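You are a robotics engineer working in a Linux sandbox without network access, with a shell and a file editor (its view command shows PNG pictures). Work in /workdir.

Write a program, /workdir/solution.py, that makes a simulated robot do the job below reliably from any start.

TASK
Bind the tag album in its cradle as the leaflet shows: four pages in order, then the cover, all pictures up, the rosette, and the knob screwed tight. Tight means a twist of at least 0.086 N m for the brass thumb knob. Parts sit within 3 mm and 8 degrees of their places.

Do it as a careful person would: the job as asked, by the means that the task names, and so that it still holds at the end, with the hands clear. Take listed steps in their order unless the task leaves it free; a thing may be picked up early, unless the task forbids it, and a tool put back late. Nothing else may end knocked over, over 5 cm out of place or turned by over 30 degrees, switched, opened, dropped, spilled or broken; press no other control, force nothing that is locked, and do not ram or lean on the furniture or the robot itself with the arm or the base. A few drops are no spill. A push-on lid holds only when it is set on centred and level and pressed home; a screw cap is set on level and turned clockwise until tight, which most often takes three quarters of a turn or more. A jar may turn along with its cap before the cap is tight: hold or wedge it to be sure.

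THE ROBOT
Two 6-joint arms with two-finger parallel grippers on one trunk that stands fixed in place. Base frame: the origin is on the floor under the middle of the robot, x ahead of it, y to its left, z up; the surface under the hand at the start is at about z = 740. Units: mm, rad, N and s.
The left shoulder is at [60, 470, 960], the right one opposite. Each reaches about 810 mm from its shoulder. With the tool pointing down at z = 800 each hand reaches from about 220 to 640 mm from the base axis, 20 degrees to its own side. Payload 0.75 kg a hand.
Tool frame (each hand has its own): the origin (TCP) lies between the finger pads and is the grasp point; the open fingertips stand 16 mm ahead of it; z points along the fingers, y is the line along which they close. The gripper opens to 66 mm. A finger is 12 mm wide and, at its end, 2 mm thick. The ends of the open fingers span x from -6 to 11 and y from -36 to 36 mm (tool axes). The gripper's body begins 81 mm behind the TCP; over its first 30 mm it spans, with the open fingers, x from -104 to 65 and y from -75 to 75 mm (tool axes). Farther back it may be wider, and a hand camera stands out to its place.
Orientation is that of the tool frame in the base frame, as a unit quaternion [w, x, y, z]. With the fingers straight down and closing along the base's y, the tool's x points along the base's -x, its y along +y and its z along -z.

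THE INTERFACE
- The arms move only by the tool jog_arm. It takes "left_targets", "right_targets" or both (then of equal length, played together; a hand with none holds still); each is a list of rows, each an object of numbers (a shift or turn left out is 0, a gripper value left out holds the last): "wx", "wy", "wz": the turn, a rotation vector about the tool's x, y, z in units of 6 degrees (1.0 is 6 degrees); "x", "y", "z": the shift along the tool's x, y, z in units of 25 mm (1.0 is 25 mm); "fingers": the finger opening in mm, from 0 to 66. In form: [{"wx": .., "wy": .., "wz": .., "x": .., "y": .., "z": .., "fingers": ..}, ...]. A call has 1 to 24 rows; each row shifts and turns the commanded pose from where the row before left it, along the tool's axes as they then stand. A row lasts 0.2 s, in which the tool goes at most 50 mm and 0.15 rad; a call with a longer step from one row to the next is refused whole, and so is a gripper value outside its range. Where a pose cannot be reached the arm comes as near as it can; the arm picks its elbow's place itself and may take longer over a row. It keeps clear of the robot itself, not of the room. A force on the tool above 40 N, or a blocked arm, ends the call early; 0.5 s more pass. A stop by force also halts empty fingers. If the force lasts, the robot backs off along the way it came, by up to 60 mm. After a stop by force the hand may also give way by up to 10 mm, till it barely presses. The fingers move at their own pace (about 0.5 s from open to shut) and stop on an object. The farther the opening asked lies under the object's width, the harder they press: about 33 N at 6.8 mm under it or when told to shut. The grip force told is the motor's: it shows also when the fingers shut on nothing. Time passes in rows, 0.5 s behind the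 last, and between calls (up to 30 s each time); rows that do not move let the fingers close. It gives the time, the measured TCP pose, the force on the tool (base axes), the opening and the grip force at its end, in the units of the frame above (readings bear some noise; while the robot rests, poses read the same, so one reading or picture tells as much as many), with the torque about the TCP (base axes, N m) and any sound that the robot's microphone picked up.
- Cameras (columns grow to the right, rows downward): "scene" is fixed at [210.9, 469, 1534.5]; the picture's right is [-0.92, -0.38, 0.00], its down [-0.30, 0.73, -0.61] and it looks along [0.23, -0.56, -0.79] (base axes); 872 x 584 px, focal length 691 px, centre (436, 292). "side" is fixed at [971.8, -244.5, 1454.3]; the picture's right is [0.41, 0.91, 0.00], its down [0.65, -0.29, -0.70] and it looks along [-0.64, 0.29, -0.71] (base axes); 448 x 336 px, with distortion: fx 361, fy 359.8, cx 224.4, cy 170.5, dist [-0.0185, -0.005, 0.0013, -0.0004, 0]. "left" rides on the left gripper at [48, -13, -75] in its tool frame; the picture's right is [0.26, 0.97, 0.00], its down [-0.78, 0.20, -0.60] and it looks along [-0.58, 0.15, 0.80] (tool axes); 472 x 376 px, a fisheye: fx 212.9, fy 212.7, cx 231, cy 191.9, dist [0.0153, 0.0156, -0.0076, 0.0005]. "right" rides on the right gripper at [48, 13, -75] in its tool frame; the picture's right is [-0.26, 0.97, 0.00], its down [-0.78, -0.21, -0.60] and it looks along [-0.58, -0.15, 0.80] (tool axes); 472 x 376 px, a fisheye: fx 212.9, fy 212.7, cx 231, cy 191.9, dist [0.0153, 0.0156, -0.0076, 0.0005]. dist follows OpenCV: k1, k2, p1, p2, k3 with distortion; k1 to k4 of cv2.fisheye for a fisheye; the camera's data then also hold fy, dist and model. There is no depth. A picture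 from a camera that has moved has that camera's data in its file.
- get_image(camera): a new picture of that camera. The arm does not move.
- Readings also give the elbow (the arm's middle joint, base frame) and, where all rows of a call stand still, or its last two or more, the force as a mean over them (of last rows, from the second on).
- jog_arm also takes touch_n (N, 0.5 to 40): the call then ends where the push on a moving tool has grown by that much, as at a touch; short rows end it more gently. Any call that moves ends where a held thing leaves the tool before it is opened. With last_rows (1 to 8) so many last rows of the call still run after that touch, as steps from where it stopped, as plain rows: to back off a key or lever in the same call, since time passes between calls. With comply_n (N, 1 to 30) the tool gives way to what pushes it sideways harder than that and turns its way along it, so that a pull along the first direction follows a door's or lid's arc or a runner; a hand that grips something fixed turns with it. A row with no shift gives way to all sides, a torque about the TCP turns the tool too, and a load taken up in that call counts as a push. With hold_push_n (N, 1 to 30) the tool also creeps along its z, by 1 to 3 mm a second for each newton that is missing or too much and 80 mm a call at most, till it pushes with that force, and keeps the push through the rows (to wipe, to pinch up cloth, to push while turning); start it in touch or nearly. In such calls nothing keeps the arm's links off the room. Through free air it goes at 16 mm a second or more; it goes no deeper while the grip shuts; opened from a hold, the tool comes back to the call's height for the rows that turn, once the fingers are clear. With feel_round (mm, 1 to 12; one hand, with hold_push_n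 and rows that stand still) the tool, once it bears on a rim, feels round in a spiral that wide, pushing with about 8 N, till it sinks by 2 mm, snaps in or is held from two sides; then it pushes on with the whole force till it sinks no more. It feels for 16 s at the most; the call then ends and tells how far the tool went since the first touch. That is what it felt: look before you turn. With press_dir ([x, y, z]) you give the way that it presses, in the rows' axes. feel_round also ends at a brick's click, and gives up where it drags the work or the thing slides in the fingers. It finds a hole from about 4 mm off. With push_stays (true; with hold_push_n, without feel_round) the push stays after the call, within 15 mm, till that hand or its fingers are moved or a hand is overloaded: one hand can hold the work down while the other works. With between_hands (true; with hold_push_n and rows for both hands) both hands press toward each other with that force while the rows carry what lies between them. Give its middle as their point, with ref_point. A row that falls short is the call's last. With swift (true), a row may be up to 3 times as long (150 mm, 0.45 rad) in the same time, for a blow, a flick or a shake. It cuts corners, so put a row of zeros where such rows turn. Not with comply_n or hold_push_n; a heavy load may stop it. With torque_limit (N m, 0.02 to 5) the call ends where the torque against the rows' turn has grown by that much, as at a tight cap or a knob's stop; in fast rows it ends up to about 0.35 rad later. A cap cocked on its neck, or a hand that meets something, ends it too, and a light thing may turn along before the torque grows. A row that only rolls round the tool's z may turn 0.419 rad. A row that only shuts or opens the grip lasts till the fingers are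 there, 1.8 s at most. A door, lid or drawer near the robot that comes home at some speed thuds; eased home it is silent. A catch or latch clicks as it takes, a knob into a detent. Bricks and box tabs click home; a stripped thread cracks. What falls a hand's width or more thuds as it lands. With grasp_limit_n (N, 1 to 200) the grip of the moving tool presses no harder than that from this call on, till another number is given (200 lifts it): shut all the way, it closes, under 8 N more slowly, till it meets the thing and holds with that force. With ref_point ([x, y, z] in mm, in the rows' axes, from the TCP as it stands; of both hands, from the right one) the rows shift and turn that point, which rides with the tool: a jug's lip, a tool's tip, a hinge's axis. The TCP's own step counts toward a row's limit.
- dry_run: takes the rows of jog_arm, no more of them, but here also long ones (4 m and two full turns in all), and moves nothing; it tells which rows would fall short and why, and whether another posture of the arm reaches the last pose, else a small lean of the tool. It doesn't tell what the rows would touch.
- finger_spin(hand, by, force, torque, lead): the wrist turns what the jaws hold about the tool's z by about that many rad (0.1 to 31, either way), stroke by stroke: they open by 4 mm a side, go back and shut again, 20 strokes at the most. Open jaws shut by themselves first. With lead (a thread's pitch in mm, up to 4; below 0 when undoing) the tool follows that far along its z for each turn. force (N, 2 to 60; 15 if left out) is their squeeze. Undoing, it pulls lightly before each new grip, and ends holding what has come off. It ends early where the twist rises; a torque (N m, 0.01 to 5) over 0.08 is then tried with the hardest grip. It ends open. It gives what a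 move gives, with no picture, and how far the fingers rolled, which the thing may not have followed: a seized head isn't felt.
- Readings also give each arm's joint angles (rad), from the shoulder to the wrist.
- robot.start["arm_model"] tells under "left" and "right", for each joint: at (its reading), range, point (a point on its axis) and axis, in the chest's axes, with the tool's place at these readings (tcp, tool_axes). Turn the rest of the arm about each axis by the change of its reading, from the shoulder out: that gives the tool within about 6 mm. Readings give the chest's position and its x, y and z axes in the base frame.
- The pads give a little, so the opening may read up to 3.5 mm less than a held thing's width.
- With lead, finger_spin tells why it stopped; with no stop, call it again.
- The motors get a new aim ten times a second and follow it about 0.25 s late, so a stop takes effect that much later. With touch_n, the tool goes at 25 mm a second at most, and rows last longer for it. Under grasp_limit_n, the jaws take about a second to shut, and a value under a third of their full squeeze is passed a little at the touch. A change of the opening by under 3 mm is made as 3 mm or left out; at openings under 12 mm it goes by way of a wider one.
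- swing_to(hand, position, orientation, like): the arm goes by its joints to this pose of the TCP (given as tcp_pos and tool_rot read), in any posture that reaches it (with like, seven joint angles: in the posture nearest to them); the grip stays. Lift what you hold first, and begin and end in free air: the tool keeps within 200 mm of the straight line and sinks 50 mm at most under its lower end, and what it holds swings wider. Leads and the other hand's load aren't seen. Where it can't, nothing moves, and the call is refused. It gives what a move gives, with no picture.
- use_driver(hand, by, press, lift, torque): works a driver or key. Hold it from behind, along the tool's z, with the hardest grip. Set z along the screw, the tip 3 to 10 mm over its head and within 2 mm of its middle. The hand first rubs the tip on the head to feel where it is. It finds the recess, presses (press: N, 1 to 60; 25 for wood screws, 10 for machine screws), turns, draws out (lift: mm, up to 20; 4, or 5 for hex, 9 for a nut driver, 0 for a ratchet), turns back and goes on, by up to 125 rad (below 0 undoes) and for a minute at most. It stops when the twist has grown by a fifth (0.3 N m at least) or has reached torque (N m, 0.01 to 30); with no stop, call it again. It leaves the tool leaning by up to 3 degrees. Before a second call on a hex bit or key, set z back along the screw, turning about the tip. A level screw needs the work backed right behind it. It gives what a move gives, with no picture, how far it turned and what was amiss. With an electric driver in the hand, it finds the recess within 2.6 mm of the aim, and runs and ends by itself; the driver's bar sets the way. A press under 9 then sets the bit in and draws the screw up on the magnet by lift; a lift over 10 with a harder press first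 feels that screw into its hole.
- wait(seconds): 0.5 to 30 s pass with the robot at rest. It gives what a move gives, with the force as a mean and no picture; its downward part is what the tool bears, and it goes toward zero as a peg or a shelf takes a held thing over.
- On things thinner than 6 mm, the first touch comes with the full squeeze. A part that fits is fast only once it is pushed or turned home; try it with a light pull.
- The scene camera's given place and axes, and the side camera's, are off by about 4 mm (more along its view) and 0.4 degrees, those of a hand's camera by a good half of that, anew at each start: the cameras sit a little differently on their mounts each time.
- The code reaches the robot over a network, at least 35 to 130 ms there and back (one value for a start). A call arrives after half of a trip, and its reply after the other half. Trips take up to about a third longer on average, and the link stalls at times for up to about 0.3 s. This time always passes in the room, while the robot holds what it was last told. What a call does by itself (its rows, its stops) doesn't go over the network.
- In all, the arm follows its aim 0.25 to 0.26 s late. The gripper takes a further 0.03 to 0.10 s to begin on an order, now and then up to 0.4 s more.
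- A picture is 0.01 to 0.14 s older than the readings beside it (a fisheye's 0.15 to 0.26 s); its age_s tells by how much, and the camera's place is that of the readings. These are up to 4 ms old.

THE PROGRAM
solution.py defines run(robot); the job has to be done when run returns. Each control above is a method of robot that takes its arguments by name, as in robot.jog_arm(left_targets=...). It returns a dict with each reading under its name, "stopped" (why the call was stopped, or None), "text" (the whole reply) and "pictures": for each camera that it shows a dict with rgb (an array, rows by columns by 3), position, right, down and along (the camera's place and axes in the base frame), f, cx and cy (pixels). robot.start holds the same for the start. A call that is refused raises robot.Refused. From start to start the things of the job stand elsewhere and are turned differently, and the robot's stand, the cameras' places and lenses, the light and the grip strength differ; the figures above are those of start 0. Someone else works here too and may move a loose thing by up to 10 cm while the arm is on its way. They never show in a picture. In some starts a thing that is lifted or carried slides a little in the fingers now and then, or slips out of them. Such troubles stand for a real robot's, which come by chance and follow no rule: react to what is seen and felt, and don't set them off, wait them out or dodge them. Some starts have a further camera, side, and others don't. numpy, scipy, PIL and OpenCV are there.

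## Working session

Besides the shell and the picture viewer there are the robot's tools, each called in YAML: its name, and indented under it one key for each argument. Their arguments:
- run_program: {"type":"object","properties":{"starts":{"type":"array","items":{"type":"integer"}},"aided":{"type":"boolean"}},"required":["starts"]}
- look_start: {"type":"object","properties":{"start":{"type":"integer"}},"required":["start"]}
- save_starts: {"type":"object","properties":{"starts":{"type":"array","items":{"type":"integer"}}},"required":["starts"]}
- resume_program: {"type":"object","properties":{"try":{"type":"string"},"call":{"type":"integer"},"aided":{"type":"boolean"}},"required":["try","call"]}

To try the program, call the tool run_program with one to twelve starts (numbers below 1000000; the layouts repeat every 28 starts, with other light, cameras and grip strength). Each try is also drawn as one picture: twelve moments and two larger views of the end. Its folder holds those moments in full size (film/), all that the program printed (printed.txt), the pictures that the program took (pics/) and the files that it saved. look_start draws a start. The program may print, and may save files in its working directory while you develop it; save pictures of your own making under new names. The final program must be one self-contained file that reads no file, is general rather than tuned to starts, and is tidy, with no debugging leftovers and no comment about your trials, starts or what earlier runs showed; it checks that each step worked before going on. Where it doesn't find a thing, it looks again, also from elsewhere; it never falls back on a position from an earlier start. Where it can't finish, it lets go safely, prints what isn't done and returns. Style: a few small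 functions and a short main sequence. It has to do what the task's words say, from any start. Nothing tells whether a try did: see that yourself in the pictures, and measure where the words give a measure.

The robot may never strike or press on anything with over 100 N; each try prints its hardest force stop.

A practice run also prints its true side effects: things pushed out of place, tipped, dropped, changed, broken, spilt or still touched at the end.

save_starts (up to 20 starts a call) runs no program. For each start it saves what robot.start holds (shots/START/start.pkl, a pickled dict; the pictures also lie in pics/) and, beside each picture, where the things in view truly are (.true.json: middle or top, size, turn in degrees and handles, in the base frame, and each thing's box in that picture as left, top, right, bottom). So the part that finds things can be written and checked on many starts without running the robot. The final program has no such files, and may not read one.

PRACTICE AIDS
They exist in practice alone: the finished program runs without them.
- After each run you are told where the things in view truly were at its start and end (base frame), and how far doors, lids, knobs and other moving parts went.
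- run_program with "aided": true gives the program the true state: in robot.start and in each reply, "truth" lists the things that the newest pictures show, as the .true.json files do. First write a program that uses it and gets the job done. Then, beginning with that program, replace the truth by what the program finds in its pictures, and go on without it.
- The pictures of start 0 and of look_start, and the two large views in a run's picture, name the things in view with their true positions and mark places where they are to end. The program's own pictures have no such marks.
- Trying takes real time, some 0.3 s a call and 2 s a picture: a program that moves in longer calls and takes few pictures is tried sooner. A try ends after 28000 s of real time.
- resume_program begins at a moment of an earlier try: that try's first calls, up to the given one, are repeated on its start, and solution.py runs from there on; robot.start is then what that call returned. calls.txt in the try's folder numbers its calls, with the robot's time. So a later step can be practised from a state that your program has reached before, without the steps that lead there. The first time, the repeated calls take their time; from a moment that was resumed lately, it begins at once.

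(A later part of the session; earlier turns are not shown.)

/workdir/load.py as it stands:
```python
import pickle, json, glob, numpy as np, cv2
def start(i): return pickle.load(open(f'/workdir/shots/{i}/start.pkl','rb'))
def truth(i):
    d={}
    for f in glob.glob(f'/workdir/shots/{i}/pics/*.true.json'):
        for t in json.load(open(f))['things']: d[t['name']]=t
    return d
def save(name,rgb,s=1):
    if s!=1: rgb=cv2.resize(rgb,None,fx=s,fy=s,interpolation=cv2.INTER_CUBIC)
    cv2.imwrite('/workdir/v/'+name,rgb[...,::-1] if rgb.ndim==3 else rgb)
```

View /workdir/v/m2.png

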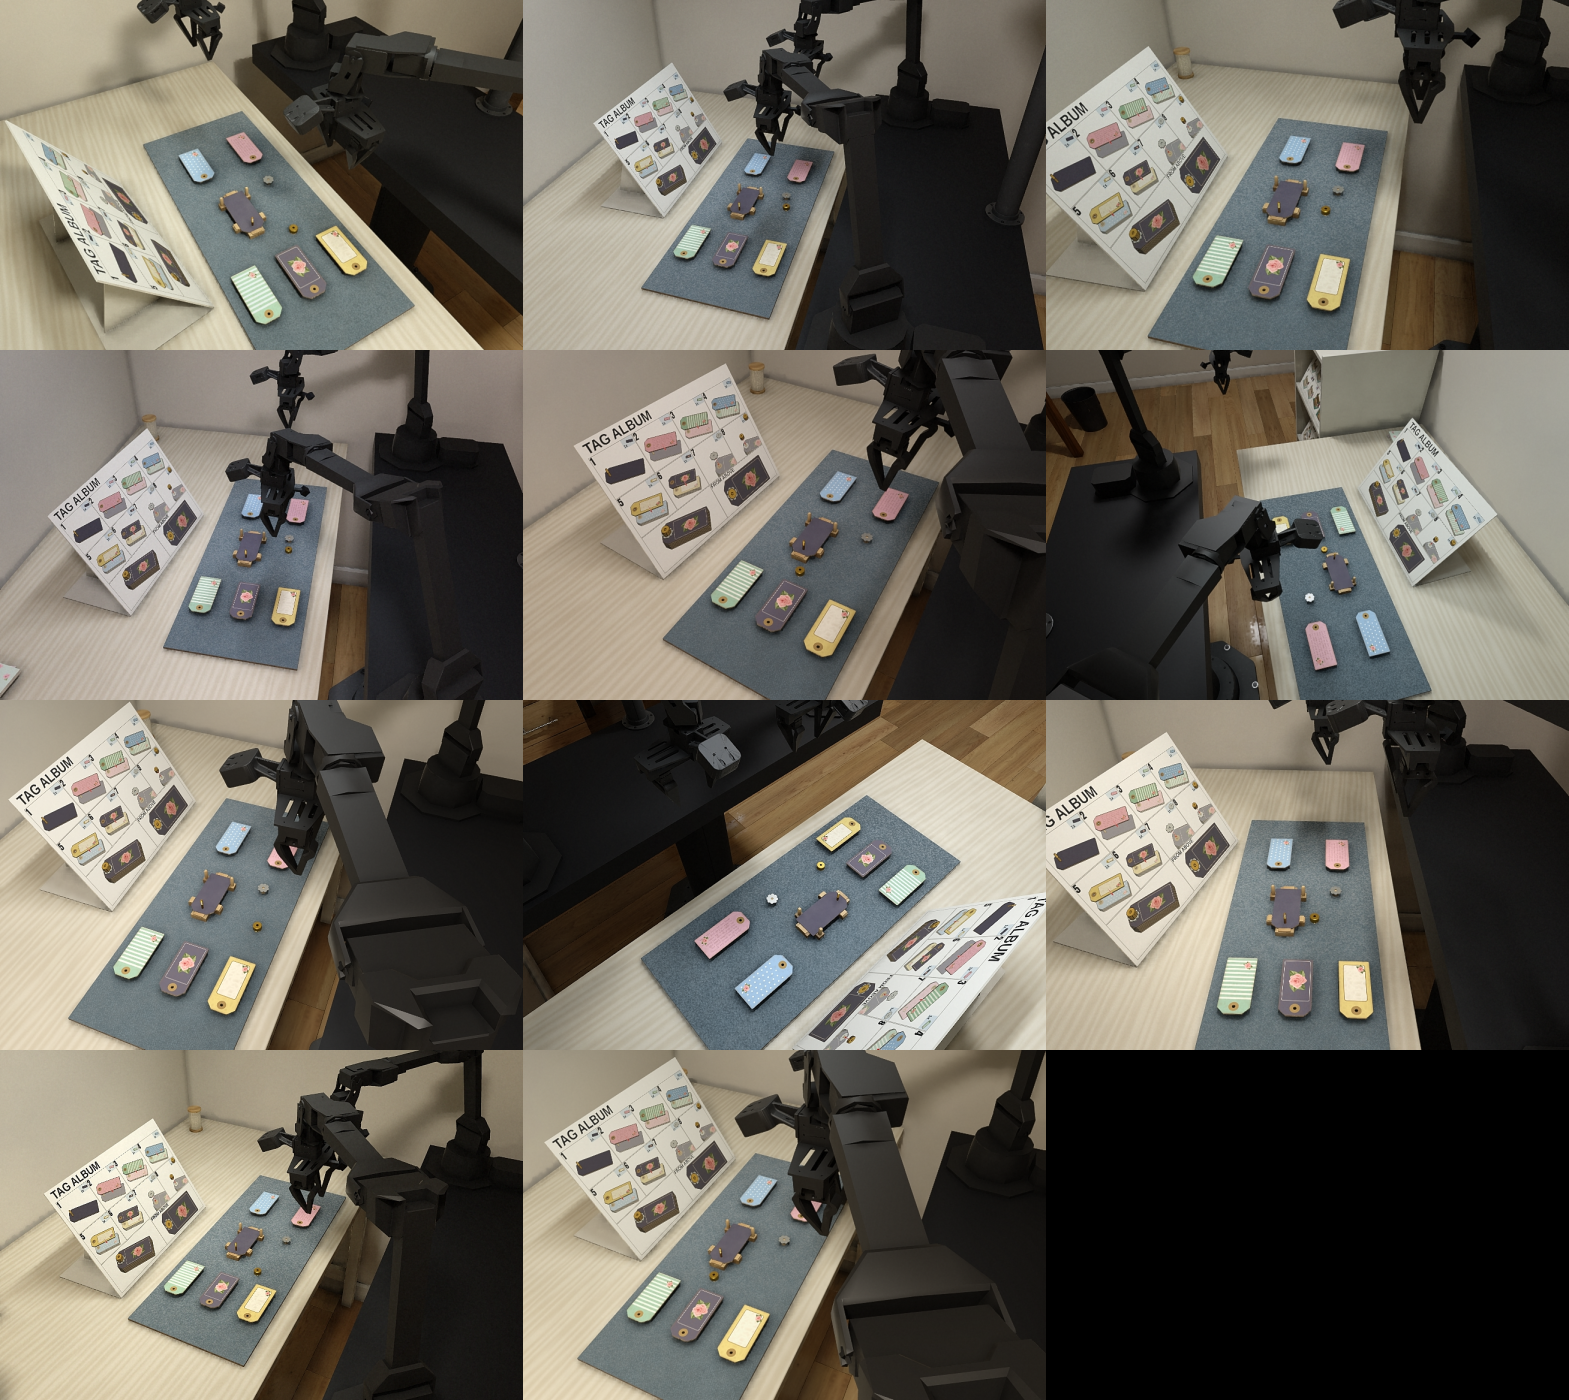

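View /workdir/v/m3.png

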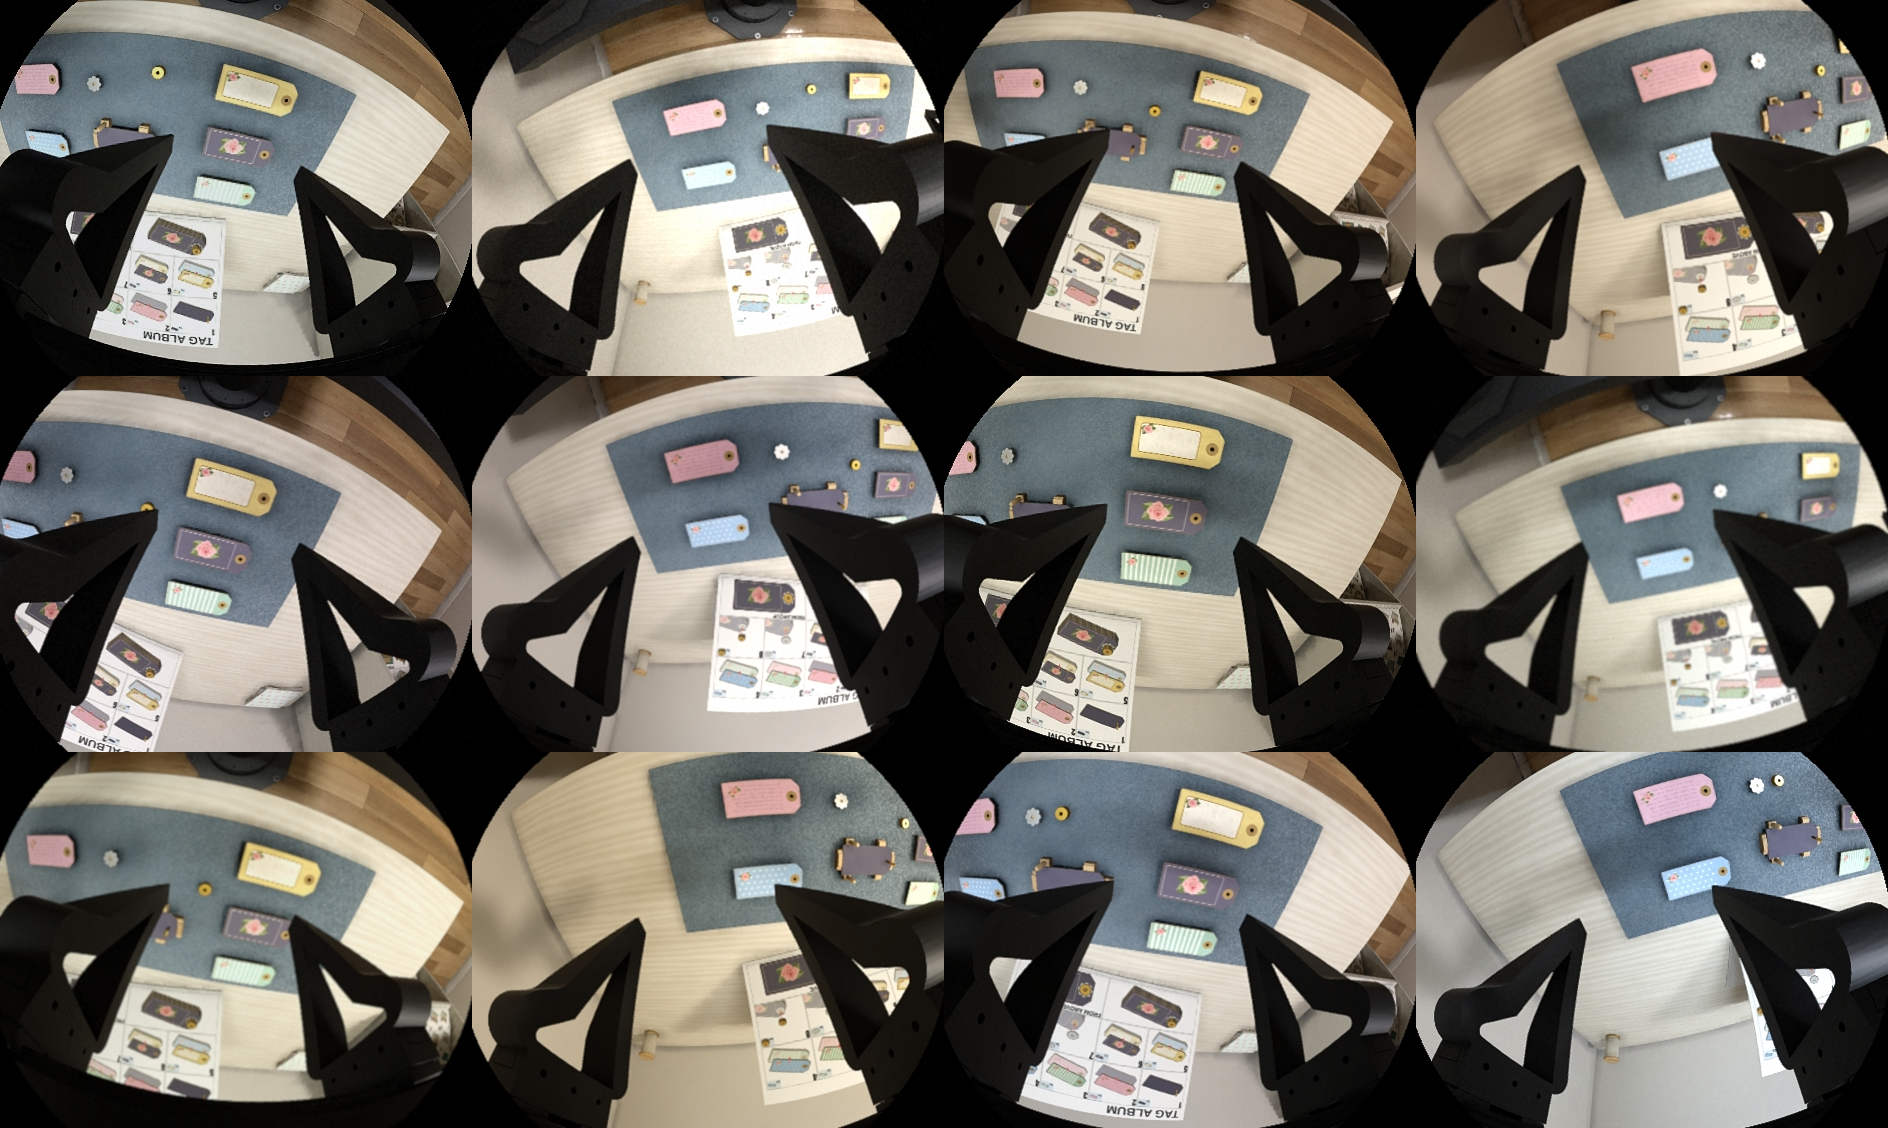

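```bash
cd /workdir; python3 -c "
from load import *
np.set_printoptions(precision=0,suppress=True,linewidth=200)
for i in range(20):
    s=start(i);t=truth(i)
    m=s['arm_model']; out=[]
    for h in ('left','right'):
        P=np.array(m[h]['point']); sh=P[1]+s['chest position']
        l=[np.linalg.norm(P[3]-P[1]),np.linalg.norm(P[5]-P[3]),np.linalg.norm(np.array(m[h]['tcp'])-P[5])]
        d=lambda n:int(np.linalg.norm(np.array(t[n]['centre'][:2])-sh[:2]))
        out.append(f\"{h} {sh} {np.array(l)} cradle {d('album back cover')} pink {d('pink tag page')} blue {d('blue tag page')} green {d('green tag page')} ros {d('rosette washer')} knob {d('brass thumb knob')}\")
    print(i,' | '.join(out))
"
```

```text
0 left [ 60. 470. 960.] [306. 300. 200.] cradle 650 pink 751 blue 819 green 584 ros 639 knob 574 | right [  60. -470.  960.] [306. 300. 200.] cradle 628 pink 422 blue 534 green 818 ros 517 knob 624
1 left [ 60. 470. 960.] [306. 300. 200.] cradle 728 pink 841 blue 903 green 640 ros 726 knob 622 | right [  60. -470.  960.] [306. 300. 200.] cradle 560 pink 368 blue 492 green 742 ros 445 knob 503
2 left [ 60. 470. 960.] [306. 300. 200.] cradle 688 pink 796 blue 860 green 610 ros 682 knob 691 | right [  60. -470.  960.] [306. 300. 200.] cradle 593 pink 392 blue 511 green 779 ros 480 knob 515
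3 left [ 60. 470. 960.] [306. 300. 200.] cradle 650 pink 750 blue 818 green 583 ros 639 knob 548 | right [  60. -470.  960.] [306. 300. 200.] cradle 628 pink 422 blue 534 green 818 ros 517 knob 640
4 left [ 60. 470. 960.] [306. 300. 200.] cradle 685 pink 774 blue 848 green 627 ros 666 knob 614 | right [  60. -470.  960.] [306. 300. 200.] cradle 664 pink 462 blue 578 green 850 ros 551 knob 588
5 left [ 60. 470. 960.] [306. 300. 200.] cradle 759 pink 862 blue 929 green 680 ros 750 knob 714 | right [  60. -470.  960.] [306. 300. 200.] cradle 600 pink 413 blue 539 green 777 ros 484 knob 523
6 left [ 60. 470. 960.] [306. 300. 200.] cradle 728 pink 842 blue 903 green 640 ros 726 knob 621 | right [  60. -470.  960.] [306. 300. 200.] cradle 560 pink 368 blue 492 green 742 ros 445 knob 567
7 left [ 60. 470. 960.] [306. 300. 200.] cradle 618 pink 730 blue 791 green 541 ros 614 knob 518 | right [  60. -470.  960.] [306. 300. 200.] cradle 595 pink 384 blue 491 green 788 ros 486 knob 630
8 left [ 60. 470. 960.] [306. 300. 200.] cradle 688 pink 796 blue 860 green 610 ros 682 knob 622 | right [  60. -470.  960.] [306. 300. 200.] cradle 593 pink 393 blue 511 green 779 ros 480 knob 653
9 left [ 60. 470. 960.] [306. 300. 200.] cradle 688 pink 796 blue 860 green 610 ros 682 knob 570 | right [  60. -470.  960.] [306. 300. 200.] cradle 593 pink 393 blue 511 green 779 ros 480 knob 612
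10 left [ 60. 470. 960.] [306. 300. 200.] cradle 580 pink 684 blue 749 green 515 ros 570 knob 525 | right [  60. -470.  960.] [306. 300. 200.] cradle 634 pink 420 blue 520 green 830 ros 527 knob 559
11 left [ 60. 470. 960.] [306. 300. 200.] cradle 650 pink 730 blue 809 green 605 ros 626 knob 583 | right [  60. -470.  960.] [306. 300. 200.] cradle 699 pink 492 blue 602 green 888 ros 587 knob 648
12 left [ 60. 470. 960.] [306. 300. 200.] cradle 650 pink 750 blue 819 green 584 ros 639 knob 599 | right [  60. -470.  960.] [306. 300. 200.] cradle 628 pink 422 blue 534 green 818 ros 517 knob 548
13 left [ 60. 470. 960.] [306. 300. 200.] cradle 618 pink 730 blue 791 green 541 ros 614 knob 534 | right [  60. -470.  960.] [306. 300. 200.] cradle 595 pink 384 blue 491 green 788 ros 486 knob 659
14 left [ 60. 470. 960.] [306. 300. 200.] cradle 650 pink 730 blue 809 green 605 ros 626 knob 580 | right [  60. -470.  960.] [306. 300. 200.] cradle 699 pink 492 blue 602 green 888 ros 587 knob 754
15 left [ 60. 470. 960.] [306. 300. 200.] cradle 650 pink 751 blue 819 green 584 ros 639 knob 540 | right [  60. -470.  960.] [306. 300. 200.] cradle 628 pink 422 blue 534 green 818 ros 517 knob 585
16 left [ 60. 470. 960.] [306. 300. 200.] cradle 685 pink 774 blue 848 green 627 ros 666 knob 558 | right [  60. -470.  960.] [306. 300. 200.] cradle 664 pink 462 blue 578 green 850 ros 550 knob 667
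17 left [ 60. 470. 960.] [306. 300. 200.] cradle 580 pink 684 blue 749 green 515 ros 570 knob 529 | right [  60. -470.  960.] [306. 300. 200.] cradle 634 pink 420 blue 520 green 830 ros 527 knob 617
18 left [ 60. 470. 960.] [306. 300. 200.] cradle 650 pink 730 blue 809 green 605 ros 626 knob 532 | right [  60. -470.  960.] [306. 300. 200.] cradle 699 pink 492 blue 602 green 888 ros 587 knob 713
19 left [ 60. 470. 960.] [306. 300. 200.] cradle 721 pink 818 blue 888 green 652 ros 708 knob 650 | right [  60. -470.  960.] [306. 300. 200.] cradle 631 pink 435 blue 557 green 812 ros 516 knob 686
```

```bash
cd /workdir; cat > solution.py <<'E'
import numpy as np, os, sys, pickle, time
from scipy.spatial.transform import Rotation as Rot
np.set_printoptions(precision=2, suppress=True, linewidth=200)
def pose(r,h):
    q=r[h+'_tool_rot']; return np.array(r[h+'_tcp_pos']), Rot.from_quat([q[1],q[2],q[3],q[0]]).as_matrix()
def rows(p,R,p1,R1,step=25):
    n=int(max(1,np.ceil(np.linalg.norm(p1-p)/step),np.ceil(Rot.from_matrix(R.T@R1).magnitude()/0.12)))
    w=Rot.from_matrix(R.T@R1).as_rotvec()/n; out=[]
    for i in range(n):
        d=R.T@(p1-p)/n/25; ww=np.degrees(w)/6
        out.append(dict(x=d[0],y=d[1],z=d[2],wx=ww[0],wy=ww[1],wz=ww[2])); R=R@Rot.from_rotvec(w).as_matrix()
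    return out
def run(robot):
    print(os.getcwd(), os.listdir('.'), os.path.exists('/workdir/load.py'), sys.version)
    print(robot.start.get('truth'))
    r=robot.start; h='right'
    p,R=pose(r,h)
    R1=np.array([[0,1,0],[1,0,0],[0,0,-1.]]).T
    p1=np.array([389,-205,860.])
    t=time.time()
    r=robot.jog_arm(right_targets=rows(p,R,p1,R1)); print(time.time()-t, r['text'], list(r['pictures']), list(r))
    print(pose(r,h))
    for k in range(3):
        t=time.time(); r=robot.jog_arm(right_targets=[{}]); print(time.time()-t,r['time_s'],r['right_tcp_pos'],r['right_joint angles'])
    for ax in 'xyz':
        for s in [1]*6+[-1]*8+[1]*2:
            r=robot.jog_arm(right_targets=[{ax:s/25}]); print(ax,s,r['time_s'],r['right_tcp_pos'],r['right_joint angles'],r['right_force'])
    r=robot.get_image(camera='right'); print(r['text'])
    r=robot.wait(seconds=1); print(r['text'])
    print(robot.dry_run(right_targets=[dict(x=8,y=4)])['text'])
E
```

```text
(no output)
```

run_program:
  starts: [0]
  aided: true

```text
start 0: the program ran to its end; ended at 45 s after 55 calls; force stops 0; side effects: none; picture: runs/002_start0/film.png
truly, at the start (base frame, mm): pink tag page middle [389.0, -205.0, 759.0], turned -90.0 degrees; green tag page middle [564.0, 175.0, 759.0], turned -90.0 degrees; blue tag page middle [524.0, -205.0, 759.0], turned -90.0 degrees; yellow tag page middle [364.0, 175.0, 759.0], turned -90.0 degrees; album front cover middle [464.0, 175.0, 759.0], turned -90.0 degrees; rosette washer middle [394.0, -75.0, 759.0], turned -90.0 degrees; brass thumb knob middle [431.0, 32.0, 753.0], turned -152.0 degrees; album back cover middle [494.0, -15.0, 774.0], turned -90.0 degrees; album project board middle [464.0, -15.0,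 762.0], turned -90.0 degrees
truly, at the end (base frame, mm): pink tag page middle [389.0, -205.0, 759.0], turned -90.0 degrees; green tag page middle [564.0, 175.0, 759.0], turned -90.0 degrees; blue tag page middle [524.0, -205.0, 759.0], turned -90.0 degrees; yellow tag page middle [364.0, 175.0, 759.0], turned -90.0 degrees; album front cover middle [464.0, 175.0, 759.0], turned -90.0 degrees; rosette washer middle [394.0, -75.0, 759.0], turned -90.0 degrees; brass thumb knob middle [431.0, 32.0, 753.0], turned -152.0 degrees; album project board middle [464.0, -15.0, 762.0], turned -90.0 degrees; album back cover middle [494.0, -15.0, 774.0], turned -90.0 degrees; album leaflet middle [776.0, 20.0, 873.0], turned -86.0 degrees
.0, 2.1, 1.8]
z 1 32.6 [389.2, -204.6, 858.0] [0.677, 0.387, 0.0, 1.737, 0.005, 1.023, 2.244] [3.2, 1.1, 0.9]
z 1 33.4 [389.9, -203.9, 858.0] [0.677, 0.387, 0.0, 1.737, 0.005, 1.018, 2.244] [3.2, 2.6, 2.6]
z 1 34.2 [389.9, -203.9, 857.9] [0.677, 0.387, 0.0, 1.737, 0.005, 1.016, 2.244] [2.7, 2.1, 2.5]
z 1 35.0 [390.2, -203.6, 857.8] [0.677, 0.387, 0.0, 1.738, 0.005, 1.014, 2.244] [3.5, 2.5, 3.6]
z 1 35.7 [390.4, -203.5, 857.6] [0.677, 0.387, 0.0, 1.738, 0.005, 1.011, 2.244] [1.8, 1.7, 3.6]
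z -1 36.5 [390.3, -203.6, 857.4] [0.677, 0.387, 0.0, 1.738, 0.005, 1.011, 2.244] [3.3, 2.1, 2.6]
z -1 37.3 [390.2, -203.7, 857.3] [0.677, 0.387, 0.0, 1.738, 0.005, 1.011, 2.244] [-1.1, -0.5, -0.2]
z -1 38.1 [390.0, -203.8, 857.3] [0.677, 0.387, 0.0, 1.738, 0.005, 1.012, 2.244] [-0.6, 0.3, -0.4]
z -1 38.8 [389.7, -203.9, 857.0] [0.677, 0.387, 0.0, 1.738, 0.005, 1.014, 2.244] [-1.0, -1.9, -1.7]
z -1 39.6 [389.2, -204.3, 857.1] [0.677, 0.387, 0.0, 1.738, 0.005, 1.018, 2.244] [-2.3, -1.6, -1.3]
z -1 40.4 [389.3, -204.3, 857.2] [0.677, 0.387, 0.0, 1.738, 0.005, 1.018, 2.244] [-2.6, -2.4, -0.8]
z -1 41.2 [388.5, -204.9, 857.5] [0.677, 0.387, 0.0, 1.738, 0.005, 1.023, 2.244] [-0.1, -0.6, -2.2]
z -1 42.0 [388.0, -205.3, 857.6] [0.677, 0.387, 0.0, 1.738, 0.005, 1.026, 2.244] [-2.7, -2.3, -2.5]
z 1 42.7 [388.1, -205.3, 857.8] [0.677, 0.387, 0.0, 1.738, 0.005, 1.026, 2.244] [-2.6, -2.0, -1.9]
z 1 43.5 [388.2, -205.2, 857.9] [0.677, 0.387, 0.0, 1.737, 0.005, 1.026, 2.244] [-2.3, -2.6, 0.1]
taken
time_s: 45.2
left_tcp_pos: [268.0, 113.0, 1075.2]
left_tool_rot: [-0.004, -0.001, 1.0, 0.006]
left_force: [-0.5, 0.4, 0.4]
left_mean force: [-0.19, 0.11, -0.24]
left_moment: [-0.01, -0.03, 0.02]
left_gripper_width: 66.0
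left_grip_force: 0.0
left_joint angles: [1.042, 0.201, 0.0, 1.262, 0.002, 1.696, 1.044]
left_elbow: [119.1, 368.1, 1242.0]
right_tcp_pos: [388.7, -205.0, 857.9]
right_tool_rot: [-0.002, 0.707, 0.707, -0.004]
right_force: [-1.8, -1.6, 0.3]
right_mean force: [-2.15, -2.2, -0.44]
right_moment: [-0.11, 0.16, 0.03]
right_gripper_width: 66.0
right_grip_force: 0.1
right_joint angles: [0.677, 0.387, 0.0, 1.737, 0.005, 1.026, 2.244]
right_elbow: [191.2, -364.9, 1214.8]
chest position: [-0.1, 0.1, 960.0]
chest axes: [[1.0, 0.0, 0.0], [0.0, 1.0, 0.0], [0.0, 0.0, 1.0]]
right hand would fall short: row 1 (row 1: the arm is stretched; short by 36.0 mm and 0.0 rad; no clear posture reaches the last pose from here; it does with the tool turned by [0.367, -0.367, 0.0] rad about the base axes)
```

```bash
cd /workdir; ls -R runs/002_start0 | head -40; head -c 9000 runs/002_start0/printed.txt | cut -c1-420; head -5 runs/002_start0/calls.txt | cut -c1-300
```

```text
runs/002_start0:
calls.txt
film
film.png
pics
printed.txt
solution.py

runs/002_start0/film:
00_0s.png
01_5s.png
02_11s.png
03_11s.png
04_16s.png
05_22s.png
06_27s.png
07_33s.png
08_38s.png
09_38s.png
10_44s.png
11_45s.png

runs/002_start0/pics:
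000_left.json
000_left.png
000_right.json
000_right.png
000_scene.json
000_scene.png
000_side.json
000_side.png
061_right.json
061_right.png
/workdir/runs/002_start0 ['.link', 'solution.py', 'printed.txt', 'pics'] True 3.13.15 (main, Aug  5 2026, 12:25:43) [GCC 15.3.0]
[{'name': 'pink tag page', 'centre': [389.0, -205.0, 759.0], 'size': [115.0, 54.0, 2.0], 'yaw': -90.0, 'tilt': 0, 'foot_top_z': [758.0, 760.0]}, {'name': 'green tag page', 'centre': [564.0, 175.0, 759.0], 'size': [115.0, 54.0, 2.0], 'yaw': -90.0, 'tilt': 0, 'foot_top_z': [758.0, 760.0]}, {'name': 'blue tag page', 'centre': [524.0, -205.0, 759.0], 'size': [115.0, 54.0, 2.0], 'yaw': -90.0, 'tilt': 0, 'foot_top_z': [758
3.634990692138672 time_s: 3.6
left_tcp_pos: [268.0, 112.7, 1075.1]
left_tool_rot: [-0.004, 0.0, 1.0, 0.006]
left_force: [-0.8, 2.2, -0.8]
left_moment: [-0.16, -0.2, 0.01]
left_gripper_width: 66.0
left_grip_force: 0.0
left_joint angles: [1.044, 0.199, 0.0, 1.264, 0.0, 1.693, 1.044]
left_elbow: [119.1, 368.1, 1242.0]
right_tcp_pos: [390.9, -202.9, 866.5]
right_tool_rot: [-0.001, 0.705, 0.709, 0.007]
right_force: [-3.3, -1.3, 2.1]
right_moment: [0.16, -0.17, -0.01]
right_gripper_width: 66.0
right_grip_force: 0.1
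right_joint angles: [0.677, 0.368, 0.0, 1.735, 0.005, 1.023, 2.239]
right_elbow: [188.1, -366.9, 1218.0]
right joints allow a turn about the tool's z of: [0.698, -5.236]
chest position: [-0.1, 0.1, 960.0]
chest axes: [[1.0, 0.0, 0.0], [0.0, 1.0, 0.0], [0.0, 0.0, 1.0]] [] ['stopped', 'text', 'time_s', 'left_tcp_pos', 'left_tool_rot', 'left_force', 'left_moment', 'left_gripper_width', 'left_grip_force', 'left_joint angles', 'left_elbow', 'right_tcp_pos', 'right_tool_rot', 'right_force', 'right_moment', 'right_gripper_width', 'right_grip_force', 'right_joint angles', 'right_elbow', "right joints allow a turn about the to
(array([ 390.9, -202.9,  866.5]), array([[-0.01,  1.  ,  0.01],
       [ 1.  ,  0.01,  0.01],
       [ 0.01,  0.01, -1.  ]]))
0.7767956256866455 4.4 [390.7, -203.1, 865.6] [0.677, 0.372, 0.0, 1.735, 0.005, 1.023, 2.241]
0.7880141735076904 5.2 [390.7, -203.2, 865.5] [0.677, 0.372, 0.0, 1.735, 0.005, 1.023, 2.241]
1.5954463481903076 5.9 [390.7, -203.2, 865.5] [0.677, 0.372, 0.0, 1.735, 0.005, 1.025, 2.241]
x 1 6.7 [390.6, -203.3, 865.4] [0.677, 0.372, 0.0, 1.735, 0.005, 1.025, 2.243] [-3.1, -3.1, 1.6]
x 1 7.5 [390.3, -203.3, 864.0] [0.677, 0.375, 0.0, 1.733, 0.005, 1.025, 2.244] [-7.2, -6.6, 0.2]
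x 1 8.3 [389.3, -202.8, 862.8] [0.679, 0.379, 0.0, 1.733, 0.005, 1.026, 2.248] [-7.6, -6.8, 0.5]
x 1 9.0 [389.5, -201.8, 862.4] [0.681, 0.38, 0.0, 1.731, 0.005, 1.026, 2.25] [-7.6, -8.3, -0.5]
x 1 9.9 [389.4, -200.4, 862.3] [0.684, 0.382, 0.0, 1.728, 0.005, 1.026, 2.251] [-8.0, -7.5, -0.6]
x 1 10.8 [388.9, -199.5, 862.3] [0.686, 0.382, 0.0, 1.726, 0.005, 1.026, 2.253] [-6.3, -6.3, -0.1]
x -1 11.6 [389.0, -199.4, 862.4] [0.686, 0.384, 0.0, 1.726, 0.005, 1.028, 2.253] [-4.2, -3.8, 0.4]
x -1 12.3 [389.0, -199.3, 862.4] [0.686, 0.384, 0.0, 1.726, 0.005, 1.028, 2.253] [-4.7, -4.3, 0.5]
x -1 13.1 [389.0, -199.3, 862.3] [0.686, 0.384, 0.0, 1.726, 0.005, 1.028, 2.253] [0.2, -0.2, 1.1]
x -1 13.9 [389.1, -199.5, 862.2] [0.686, 0.384, 0.0, 1.726, 0.005, 1.028, 2.253] [1.1, 1.9, 1.8]
x -1 14.7 [389.7, -200.5, 861.9] [0.682, 0.384, 0.0, 1.726, 0.005, 1.028, 2.251] [1.9, 2.2, 2.4]
x -1 15.5 [389.5, -200.8, 861.6] [0.682, 0.384, 0.0, 1.728, 0.005, 1.028, 2.251] [3.5, 3.9, 1.3]
x -1 16.2 [389.0, -202.3, 861.0] [0.681, 0.384, 0.0, 1.731, 0.005, 1.028, 2.248] [4.1, 4.7, 0.9]
x -1 17.0 [389.8, -203.7, 860.7] [0.677, 0.384, 0.0, 1.731, 0.005, 1.028, 2.246] [4.6, 4.2, 1.8]
x 1 17.8 [389.7, -203.8, 860.6] [0.677, 0.384, 0.0, 1.733, 0.005, 1.026, 2.246] [4.0, 3.8, 1.3]
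x 1 18.6 [389.6, -203.9, 860.5] [0.677, 0.384, 0.0, 1.733, 0.005, 1.026, 2.246] [3.7, 2.9, 0.7]
y 1 19.4 [389.6, -203.9, 860.4] [0.677, 0.384, 0.0, 1.733, 0.005, 1.026, 2.246] [-0.6, 0.5, 0.6]
y 1 20.2 [389.6, -203.9, 860.5] [0.677, 0.384, 0.0, 1.733, 0.005, 1.026, 2.244] [-7.6, -6.0, -0.4]
y 1 20.9 [390.0, -204.0, 860.6] [0.677, 0.384, 0.0, 1.731, 0.005, 1.026, 2.244] [-7.7, -5.2, -0.3]
y 1 21.7 [391.5, -203.5, 861.6] [0.675, 0.384, 0.0, 1.728, 0.005, 1.026, 2.243] [-8.7, -5.6, -0.9]
y 1 22.5 [392.4, -204.4, 861.8] [0.672, 0.384, 0.0, 1.726, 0.005, 1.028, 2.241] [-9.5, -7.0, -0.5]
y 1 23.3 [393.1, -204.2, 861.9] [0.672, 0.386, 0.0, 1.724, 0.005, 1.028, 2.239] [-9.6, -6.4, -0.6]
y -1 24.1 [393.3, -204.2, 861.9] [0.672, 0.387, 0.0, 1.723, 0.005, 1.03, 2.239] [-7.7, -5.3, -1.5]
y -1 24.8 [393.4, -204.1, 861.9] [0.672, 0.387, 0.0, 1.723, 0.005, 1.03, 2.239] [-2.9, -3.4, 1.2]
y -1 25.6 [393.4, -204.1, 861.9] [0.672, 0.387, 0.0, 1.723, 0.005, 1.03, 2.239] [0.9, -0.1, 2.2]
y -1 26.4 [393.0, -203.9, 861.7] [0.672, 0.387, 0.0, 1.723, 0.005, 1.03, 2.239] [4.5, 3.1, 3.0]
y -1 27.2 [391.9, -204.0, 860.9] [0.674, 0.387, 0.0, 1.726, 0.005, 1.03, 2.241] [6.1, 3.6, 1.4]
y -1 27.9 [391.1, -204.2, 860.4] [0.674, 0.387, 0.0, 1.728, 0.005, 1.028, 2.243] [5.0, 3.6, 2.0]
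y -1 28.7 [390.3, -204.4, 859.4] [0.675, 0.387, 0.0, 1.731, 0.005, 1.028, 2.243] [5.9, 5.0, 1.9]
y -1 29.5 [389.2, -204.7, 858.2] [0.675, 0.387, 0.0, 1.735, 0.005, 1.025, 2.244] [5.9, 4.0, 1.4]
y 1 30.3 [389.1, -204.7, 858.1] [0.677, 0.387, 0.0, 1.735, 0.005, 1.025, 2.244] [0.4, -0.3, -0.5]
y 1 31.1 [389.0, -204.7, 858.1] [0.677, 0.387, 0.0, 1.737, 0.005, 1.025, 2.244] [3.3, 1.7, 0.9]
z 1 31.8 [389.0, -204.8, 858.1] [0.677, 0.387, 0.0, 1.737, 0.005, 1.025, 2.244] [3.0, 2.1, 1.8]
z 1 32.6 [389.2, -204.6, 858.0] [0.677, 0.387, 0.0, 1.737, 0.005, 1.023, 2.244] [3.2, 1.1, 0.9]
z 1 33.4 [389.9, -203.9, 858.0] [0.677, 0.387, 0.0, 1.737, 0.005, 1.018, 2.244] [3.2, 2.6, 2.6]
z 1 34.2 [389.9, -203.9, 857.9] [0.677, 0.387, 0.0, 1.737, 0.005, 1.016, 2.244] [2.7, 2.1, 2.5]
z 1 35.0 [390.2, -203.6, 857.8] [0.677, 0.387, 0.0, 1.738, 0.005, 1.014, 2.244] [3.5, 2.5, 3.6]
z 1 35.7 [390.4, -203.5, 857.6] [0.677, 0.387, 0.0, 1.738, 0.005, 1.011, 2.244] [1.8, 1.7, 3.6]
z -1 36.5 [390.3, -203.6, 857.4] [0.677, 0.387, 0.0, 1.738, 0.005, 1.011, 2.244] [3.3, 2.1, 2.6]
z -1 37.3 [390.2, -203.7, 857.3] [0.677, 0.387, 0.0, 1.738, 0.005, 1.011, 2.244] [-1.1, -0.5, -0.2]
z -1 38.1 [390.0, -203.8, 857.3] [0.677, 0.387, 0.0, 1.738, 0.005, 1.012, 2.244] [-0.6, 0.3, -0.4]
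z -1 38.8 [389.7, -203.9, 857.0] [0.677, 0.387, 0.0, 1.738, 0.005, 1.014, 2.244] [-1.0, -1.9, -1.7]
z -1 39.6 [389.2, -204.3, 857.1] [0.677, 0.387, 0.0, 1.738, 0.005, 1.018, 2.244] [-2.3, -1.6, -1.3]
z -1 40.4 [389.3, -204.3, 857.2] [0.677, 0.387, 0.0, 1.738, 0.005, 1.018, 2.244] [-2.6, -2.4, -0.8]
z -1 41.2 [388.5, -204.9, 857.5] [0.677, 0.387, 0.0, 1.738, 0.005, 1.023, 2.244] [-0.1, -0.6, -2.2]
z -1 42.0 [388.0, -205.3, 857.6] [0.677, 0.387, 0.0, 1.738, 0.005, 1.026, 2.244] [-2.7, -2.3, -2.5]
z 1 42.7 [388.1, -205.3, 857.8] [0.677, 0.387, 0.0, 1.738, 0.005, 1.026, 2.244] [-2.6, -2.0, -1.9]
z 1 43.5 [388.2, -205.2, 857.9] [0.677, 0.387, 0.0, 1.737, 0.005, 1.026, 2.244] [-2.3, -2.6, 0.1]
taken
time_s: 45.2
left_tcp_pos: [268.0, 113.0, 1075.2]
left_tool_rot: [-0.004, -0.001, 1.0, 0.006]
left_force: [-0.5, 0.4, 0.4]
left_mean force: [-0.19, 0.11, -0.24]
left_moment: [-0.01, -0.03, 0.02]
left_gripper_width: 66.0
left_grip_force: 0.0
left_joint angles: [1.042, 0.201, 0.0, 1.262, 0.002, 1.696, 1.044]
left_elbow: [119.1, 368.1, 1242.0]
right_tcp_pos: [388.7, -205.0, 857.9]
right_tool_rot: [-0.002, 0.707, 0.707, -0.004]
right_force: [-1.8, -1.6, 0.3]
right_mean force: [-2.15, -2.2, -0.44]
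right_moment: [-0.11, 0.16, 0.03]
right_gripper_width: 66.0
right_grip_force: 0.1
right_joint angles: [0.677, 0.387, 0.0, 1.737, 0.005, 1.026, 2.244]
right_elbow: [191.2, -364.9, 1214.8]
chest position: [-0.1, 0.1, 960.0]
chest axes: [[1.0, 0.0, 0.0], [0.0, 1.0, 0.0], [0.0, 0.0, 1.0]]
right hand would fall short: row 1 (row 1: the arm is stretched; short by 36.0 mm and 0.0 rad; no clear posture reaches the last pose from here; it does with the tool turned by [0.367, -0.367, 0.0] rad about the base axes)
1 3.6 s jog_arm
2 4.4 s jog_arm
3 5.2 s jog_arm
4 5.9 s jog_arm
5 6.7 s jog_arm
```

```bash
cd /workdir; python3 -c "
from load import *
a=cv2.imread('runs/002_start0/pics/061_right.png')[...,::-1]
b=cv2.imread('runs/002_start0/film/11_45s.png')[...,::-1]; print(b.shape)
a=cv2.resize(a,None,fx=2,fy=2,interpolation=cv2.INTER_CUBIC)
b=cv2.resize(b,(int(b.shape[1]*752/b.shape[0]),752))
save('a.png',np.hstack([a,b]))
"
```

```text
(400, 640, 3)
```

View /workdir/v/a.png

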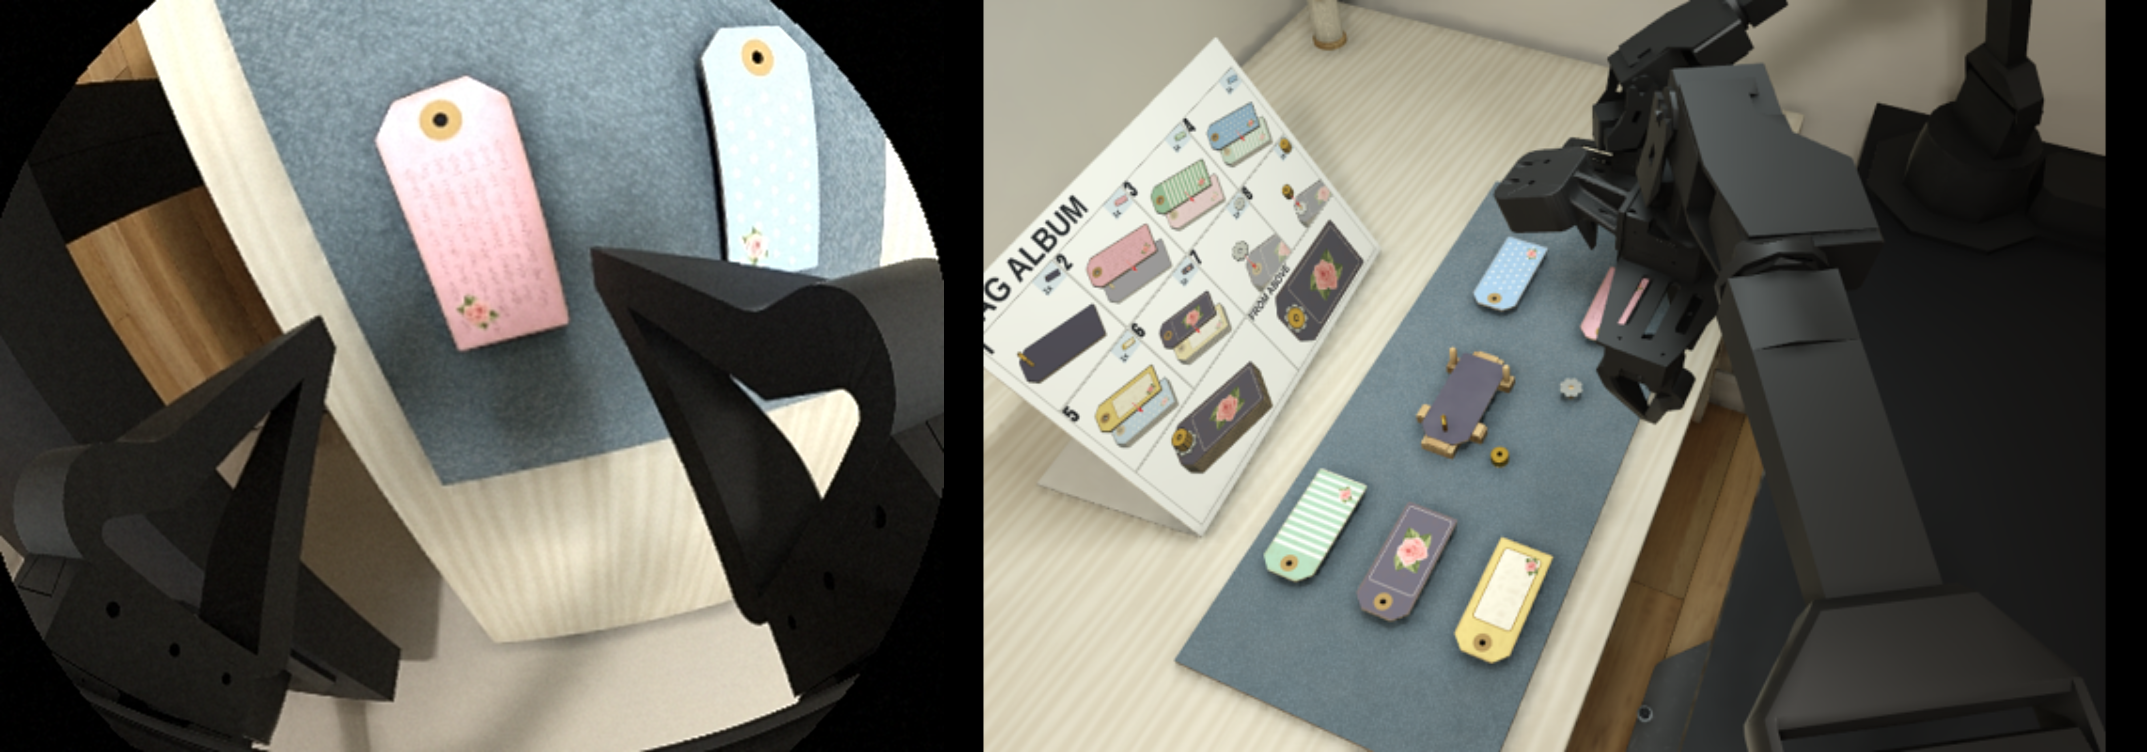

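```bash
cd /workdir; cat > lib.py <<'E'
import numpy as np, pickle, cv2, time
from scipy.spatial.transform import Rotation as Rot
np.set_printoptions(precision=2, suppress=True, linewidth=200)
J=[0,1,3,4,5,6]
def rot(v): return cv2.Rodrigues(np.asarray(v,float))[0]
def rvec(R): return Rot.from_matrix(R).as_rotvec()
def T(R=np.eye(3),p=(0,0,0)):
    M=np.eye(4); M[:3,:3]=R; M[:3,3]=p; return M
inv=np.linalg.inv
def pose(r,h):
    q=r[h+'_tool_rot']; return T(Rot.from_quat([q[1],q[2],q[3],q[0]]).as_matrix(),r[h+'_tcp_pos'])
def ortho(R):
    u,_,v=np.linalg.svd(R); return u@v
class Kin:
    def __init__(s,start,h):
        m=start['arm_model'][h]; s.at=np.array(m['at'])[J]; s.range=np.array(m['range'])[J]
        c=np.array([0,0,960.])
        s.pt=np.array(m['point'])[J]+c; s.ax=np.array(m['axis'])[J]; s.ax/=np.linalg.norm(s.ax,axis=1)[:,None]
        s.T0=T(ortho(np.array(m['tool_axes']).T),np.array(m['tcp'])+c)
    def fk(s,q,jac=False):
        M=np.eye(4); P=[];A=[]
        for a,p,d in zip(s.ax,s.pt,q-s.at):
            A.append(M[:3,:3]@a);P.append(M[:3,:3]@p+M[:3,3])
            R=rot(a*d); M=M@T(R,p-R@p)
        M=M@s.T0
        if not jac: return M
        A=np.array(A);P=np.array(P)
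        return M,np.vstack([np.cross(A,M[:3,3]-P).T,A.T])
    def ik(s,G,q,n=40):
        q=q.copy();W=np.array([1,1,1,200,200,200.])
        for i in range(n):
            M,Jm=s.fk(q,True); e=np.r_[G[:3,3]-M[:3,3],rvec(G[:3,:3]@M[:3,:3].T)]*W
            if np.abs(e).max()<1e-3: break
            A=Jm*W[:,None]; d=np.linalg.solve(A.T@A+np.eye(6)*4,A.T@e)
            q=np.clip(q+d*min(1,0.3/np.abs(d).max()),s.range[:,0],s.range[:,1])
        return q,np.abs(e).max()
def row(A,B):
    D=inv(A)@B; d=D[:3,3]/25; w=np.degrees(rvec(D[:3,:3]))/6
    return dict(x=float(d[0]),y=float(d[1]),z=float(d[2]),wx=float(w[0]),wy=float(w[1]),wz=float(w[2]))
def line(A,B,step=30,turn=0.13):
    w=rvec(A[:3,:3].T@B[:3,:3]); d=B[:3,3]-A[:3,3]
    n=int(max(1,np.ceil(np.linalg.norm(d)/step),np.ceil(np.linalg.norm(w)/turn)))
    return [T(A[:3,:3]@rot(w*k/n),A[:3,3]+d*k/n) for k in range(1,n+1)]
def down(p,xdir=90,tilt=0,lean=0):
    """tool x heading (deg), tilt about tool y (positive lifts tool +x side), lean about tool x"""
    a=np.radians(xdir); x=np.array([np.cos(a),np.sin(a),0]); z=np.array([0,0,-1.])
    R=np.array([x,np.cross(z,x),z]).T@rot([0,np.radians(tilt),0])@rot([np.radians(lean),0,0])
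    return T(R,p)
class Arm:
    def __init__(s,robot,h):
        s.robot=robot;s.h=h;s.k=Kin(robot.start,h);s.r=robot.start;s.cmd=pose(s.r,h);s.shots=[]
    def play(s,poses,fingers=None,**kw):
        for i in range(0,len(poses),24):
            rows=[]
            for B in poses[i:i+24]:
                rows.append(row(s.cmd,B)); s.cmd=B
                if fingers is not None: rows[-1]['fingers']=fingers
            s.r=s.robot.jog_arm(**{s.h+'_targets':rows},**kw)
            if s.r['stopped']: print('STOPPED',s.r['stopped']); break
        return s.r
    def go(s,G,fingers=None,step=30,**kw): return s.play(line(s.cmd,G,step),fingers,**kw)
    def now(s): return pose(s.r,s.h)
    def q(s): return np.array(s.r[s.h+'_joint angles'])[J]
    def snap(s,tag,cam=None):
        cam=cam or s.h
        r=s.robot.get_image(camera=cam); pic=r['pictures'][cam]
        d={k:v for k,v in r.items() if k not in('text','pictures')}
        pickle.dump(dict(pic=pic,r=d,cmd=s.cmd,last={k:v for k,v in s.r.items() if k not in('text','pictures')}),open(f'{tag}.pkl','wb'))
        return pic
E
python3 -c "
from lib import *
from load import *
s=start(0);k=Kin(s,'right')
print(k.fk(np.array([0.677, 0.387, 1.737, 0.005, 1.026, 2.244])))
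print(down([0,0,0],90,30))
for i in (0,1,2):
  s=start(i)
  for h in ('left','right'):
    k=Kin(s,h); print(inv(k.fk(np.array(s[h+'_joint angles'])[J]))@pose(s,h)[:,3]); p=s['pictures'][h]; print(p['f'],p['cx'],p['cy'],p['dist'],p['rgb'].shape, (inv(pose(s,h))@np.r_[p['position'],1]), pose(s,h)[:3,:3].T@p['along'])
"
cat > solution.py <<'E'
import sys; sys.path.insert(0,'/workdir')
from lib import *
def run(robot):
    t0=time.time()
    tr={t['name']:np.array(t['centre']) for t in robot.start['truth']}
    c=tr['album back cover']
    L=Arm(robot,'left');R=Arm(robot,'right')
    L.go(down([300,300,1000],180))
    n=0
    for off,xd,tilt in [((0,-20,70),90,30),((0,10,30),90,30),((-30,-40,30),90,20),((-60,-30,40),45,0),((-70,-30,40),0,-20),((-100,-50,20),0,0),((-100,-70,15),90,20),((0,-190,15),90,30),((-105,-190,15),90,30)]:
        G=down(c+off,xd,tilt); print(R.k.ik(G,R.q())); R.go(G); print(R.now()[:3,3]-G[:3,3],R.r['right_force']); R.snap(f'r{n}'); n+=1
    R.go(down([350,-300,950],90)); 
    n=0
    for off,xd,tilt in [((0,150,70),90,-30),((0,40,50),90,-30),((0,20,30),90,-40),((70,190,15),90,-30),((-30,190,15),90,-30),((-130,190,15),90,-30),((-63,47,15),90,-10)]:
        G=down(c+off,xd,tilt); print(L.k.ik(G,L.q())); L.go(G); print(L.now()[:3,3]-G[:3,3],L.r['left_force']); L.snap(f'l{n}'); n+=1
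    L.snap('s0','scene');L.snap('s1','side')
    for w in (54,25,18,0):
        L.play([L.cmd]*3,w); L.snap(f'w{w}')
    print(time.time()-t0,L.r['time_s'])
E
```

```text
[[  -0.      1.     -0.01  388.37]
 [   1.      0.     -0.   -205.05]
 [  -0.     -0.01   -1.    857.98]
 [   0.      0.      0.      1.  ]]
[[ 0.    1.    0.    0.  ]
 [ 0.87 -0.    0.5   0.  ]
 [ 0.5   0.   -0.87  0.  ]
 [ 0.    0.    0.    1.  ]]
[ 0.06  0.08 -0.08  1.  ]
212.9 231.0 191.9 [ 0.02  0.02 -0.01  0.  ] (376, 472, 3) [ 47.86 -12.94 -76.05   1.  ] [-0.58  0.15  0.8 ]
[ 0.32  0.28 -0.5   1.  ]
212.9 231.0 191.9 [ 0.02  0.02 -0.01  0.  ] (376, 472, 3) [ 48.92  12.4  -74.71   1.  ] [-0.58 -0.15  0.8 ]
[-0.16 -0.01 -0.82  1.  ]
212.9 231.0 191.9 [ 0.02  0.02 -0.01  0.  ] (376, 472, 3) [ 47.58 -12.48 -75.78   1.  ] [-0.58  0.15  0.8 ]
[-0.08 -0.57  0.1   1.  ]
212.9 231.0 191.9 [ 0.02  0.02 -0.01  0.  ] (376, 472, 3) [ 47.63  12.34 -75.29   1.  ] [-0.58 -0.15  0.8 ]
[-0.44 -0.02 -0.63  1.  ]
212.9 231.0 191.9 [ 0.02  0.02 -0.01  0.  ] (376, 472, 3) [ 47.71 -12.79 -75.98   1.  ] [-0.58  0.15  0.8 ]
[0.04 0.32 0.33 1.  ]
212.9 231.0 191.9 [ 0.02  0.02 -0.01  0.  ] (376, 472, 3) [ 48.93  12.14 -75.49   1.  ] [-0.58 -0.15  0.8 ]
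```

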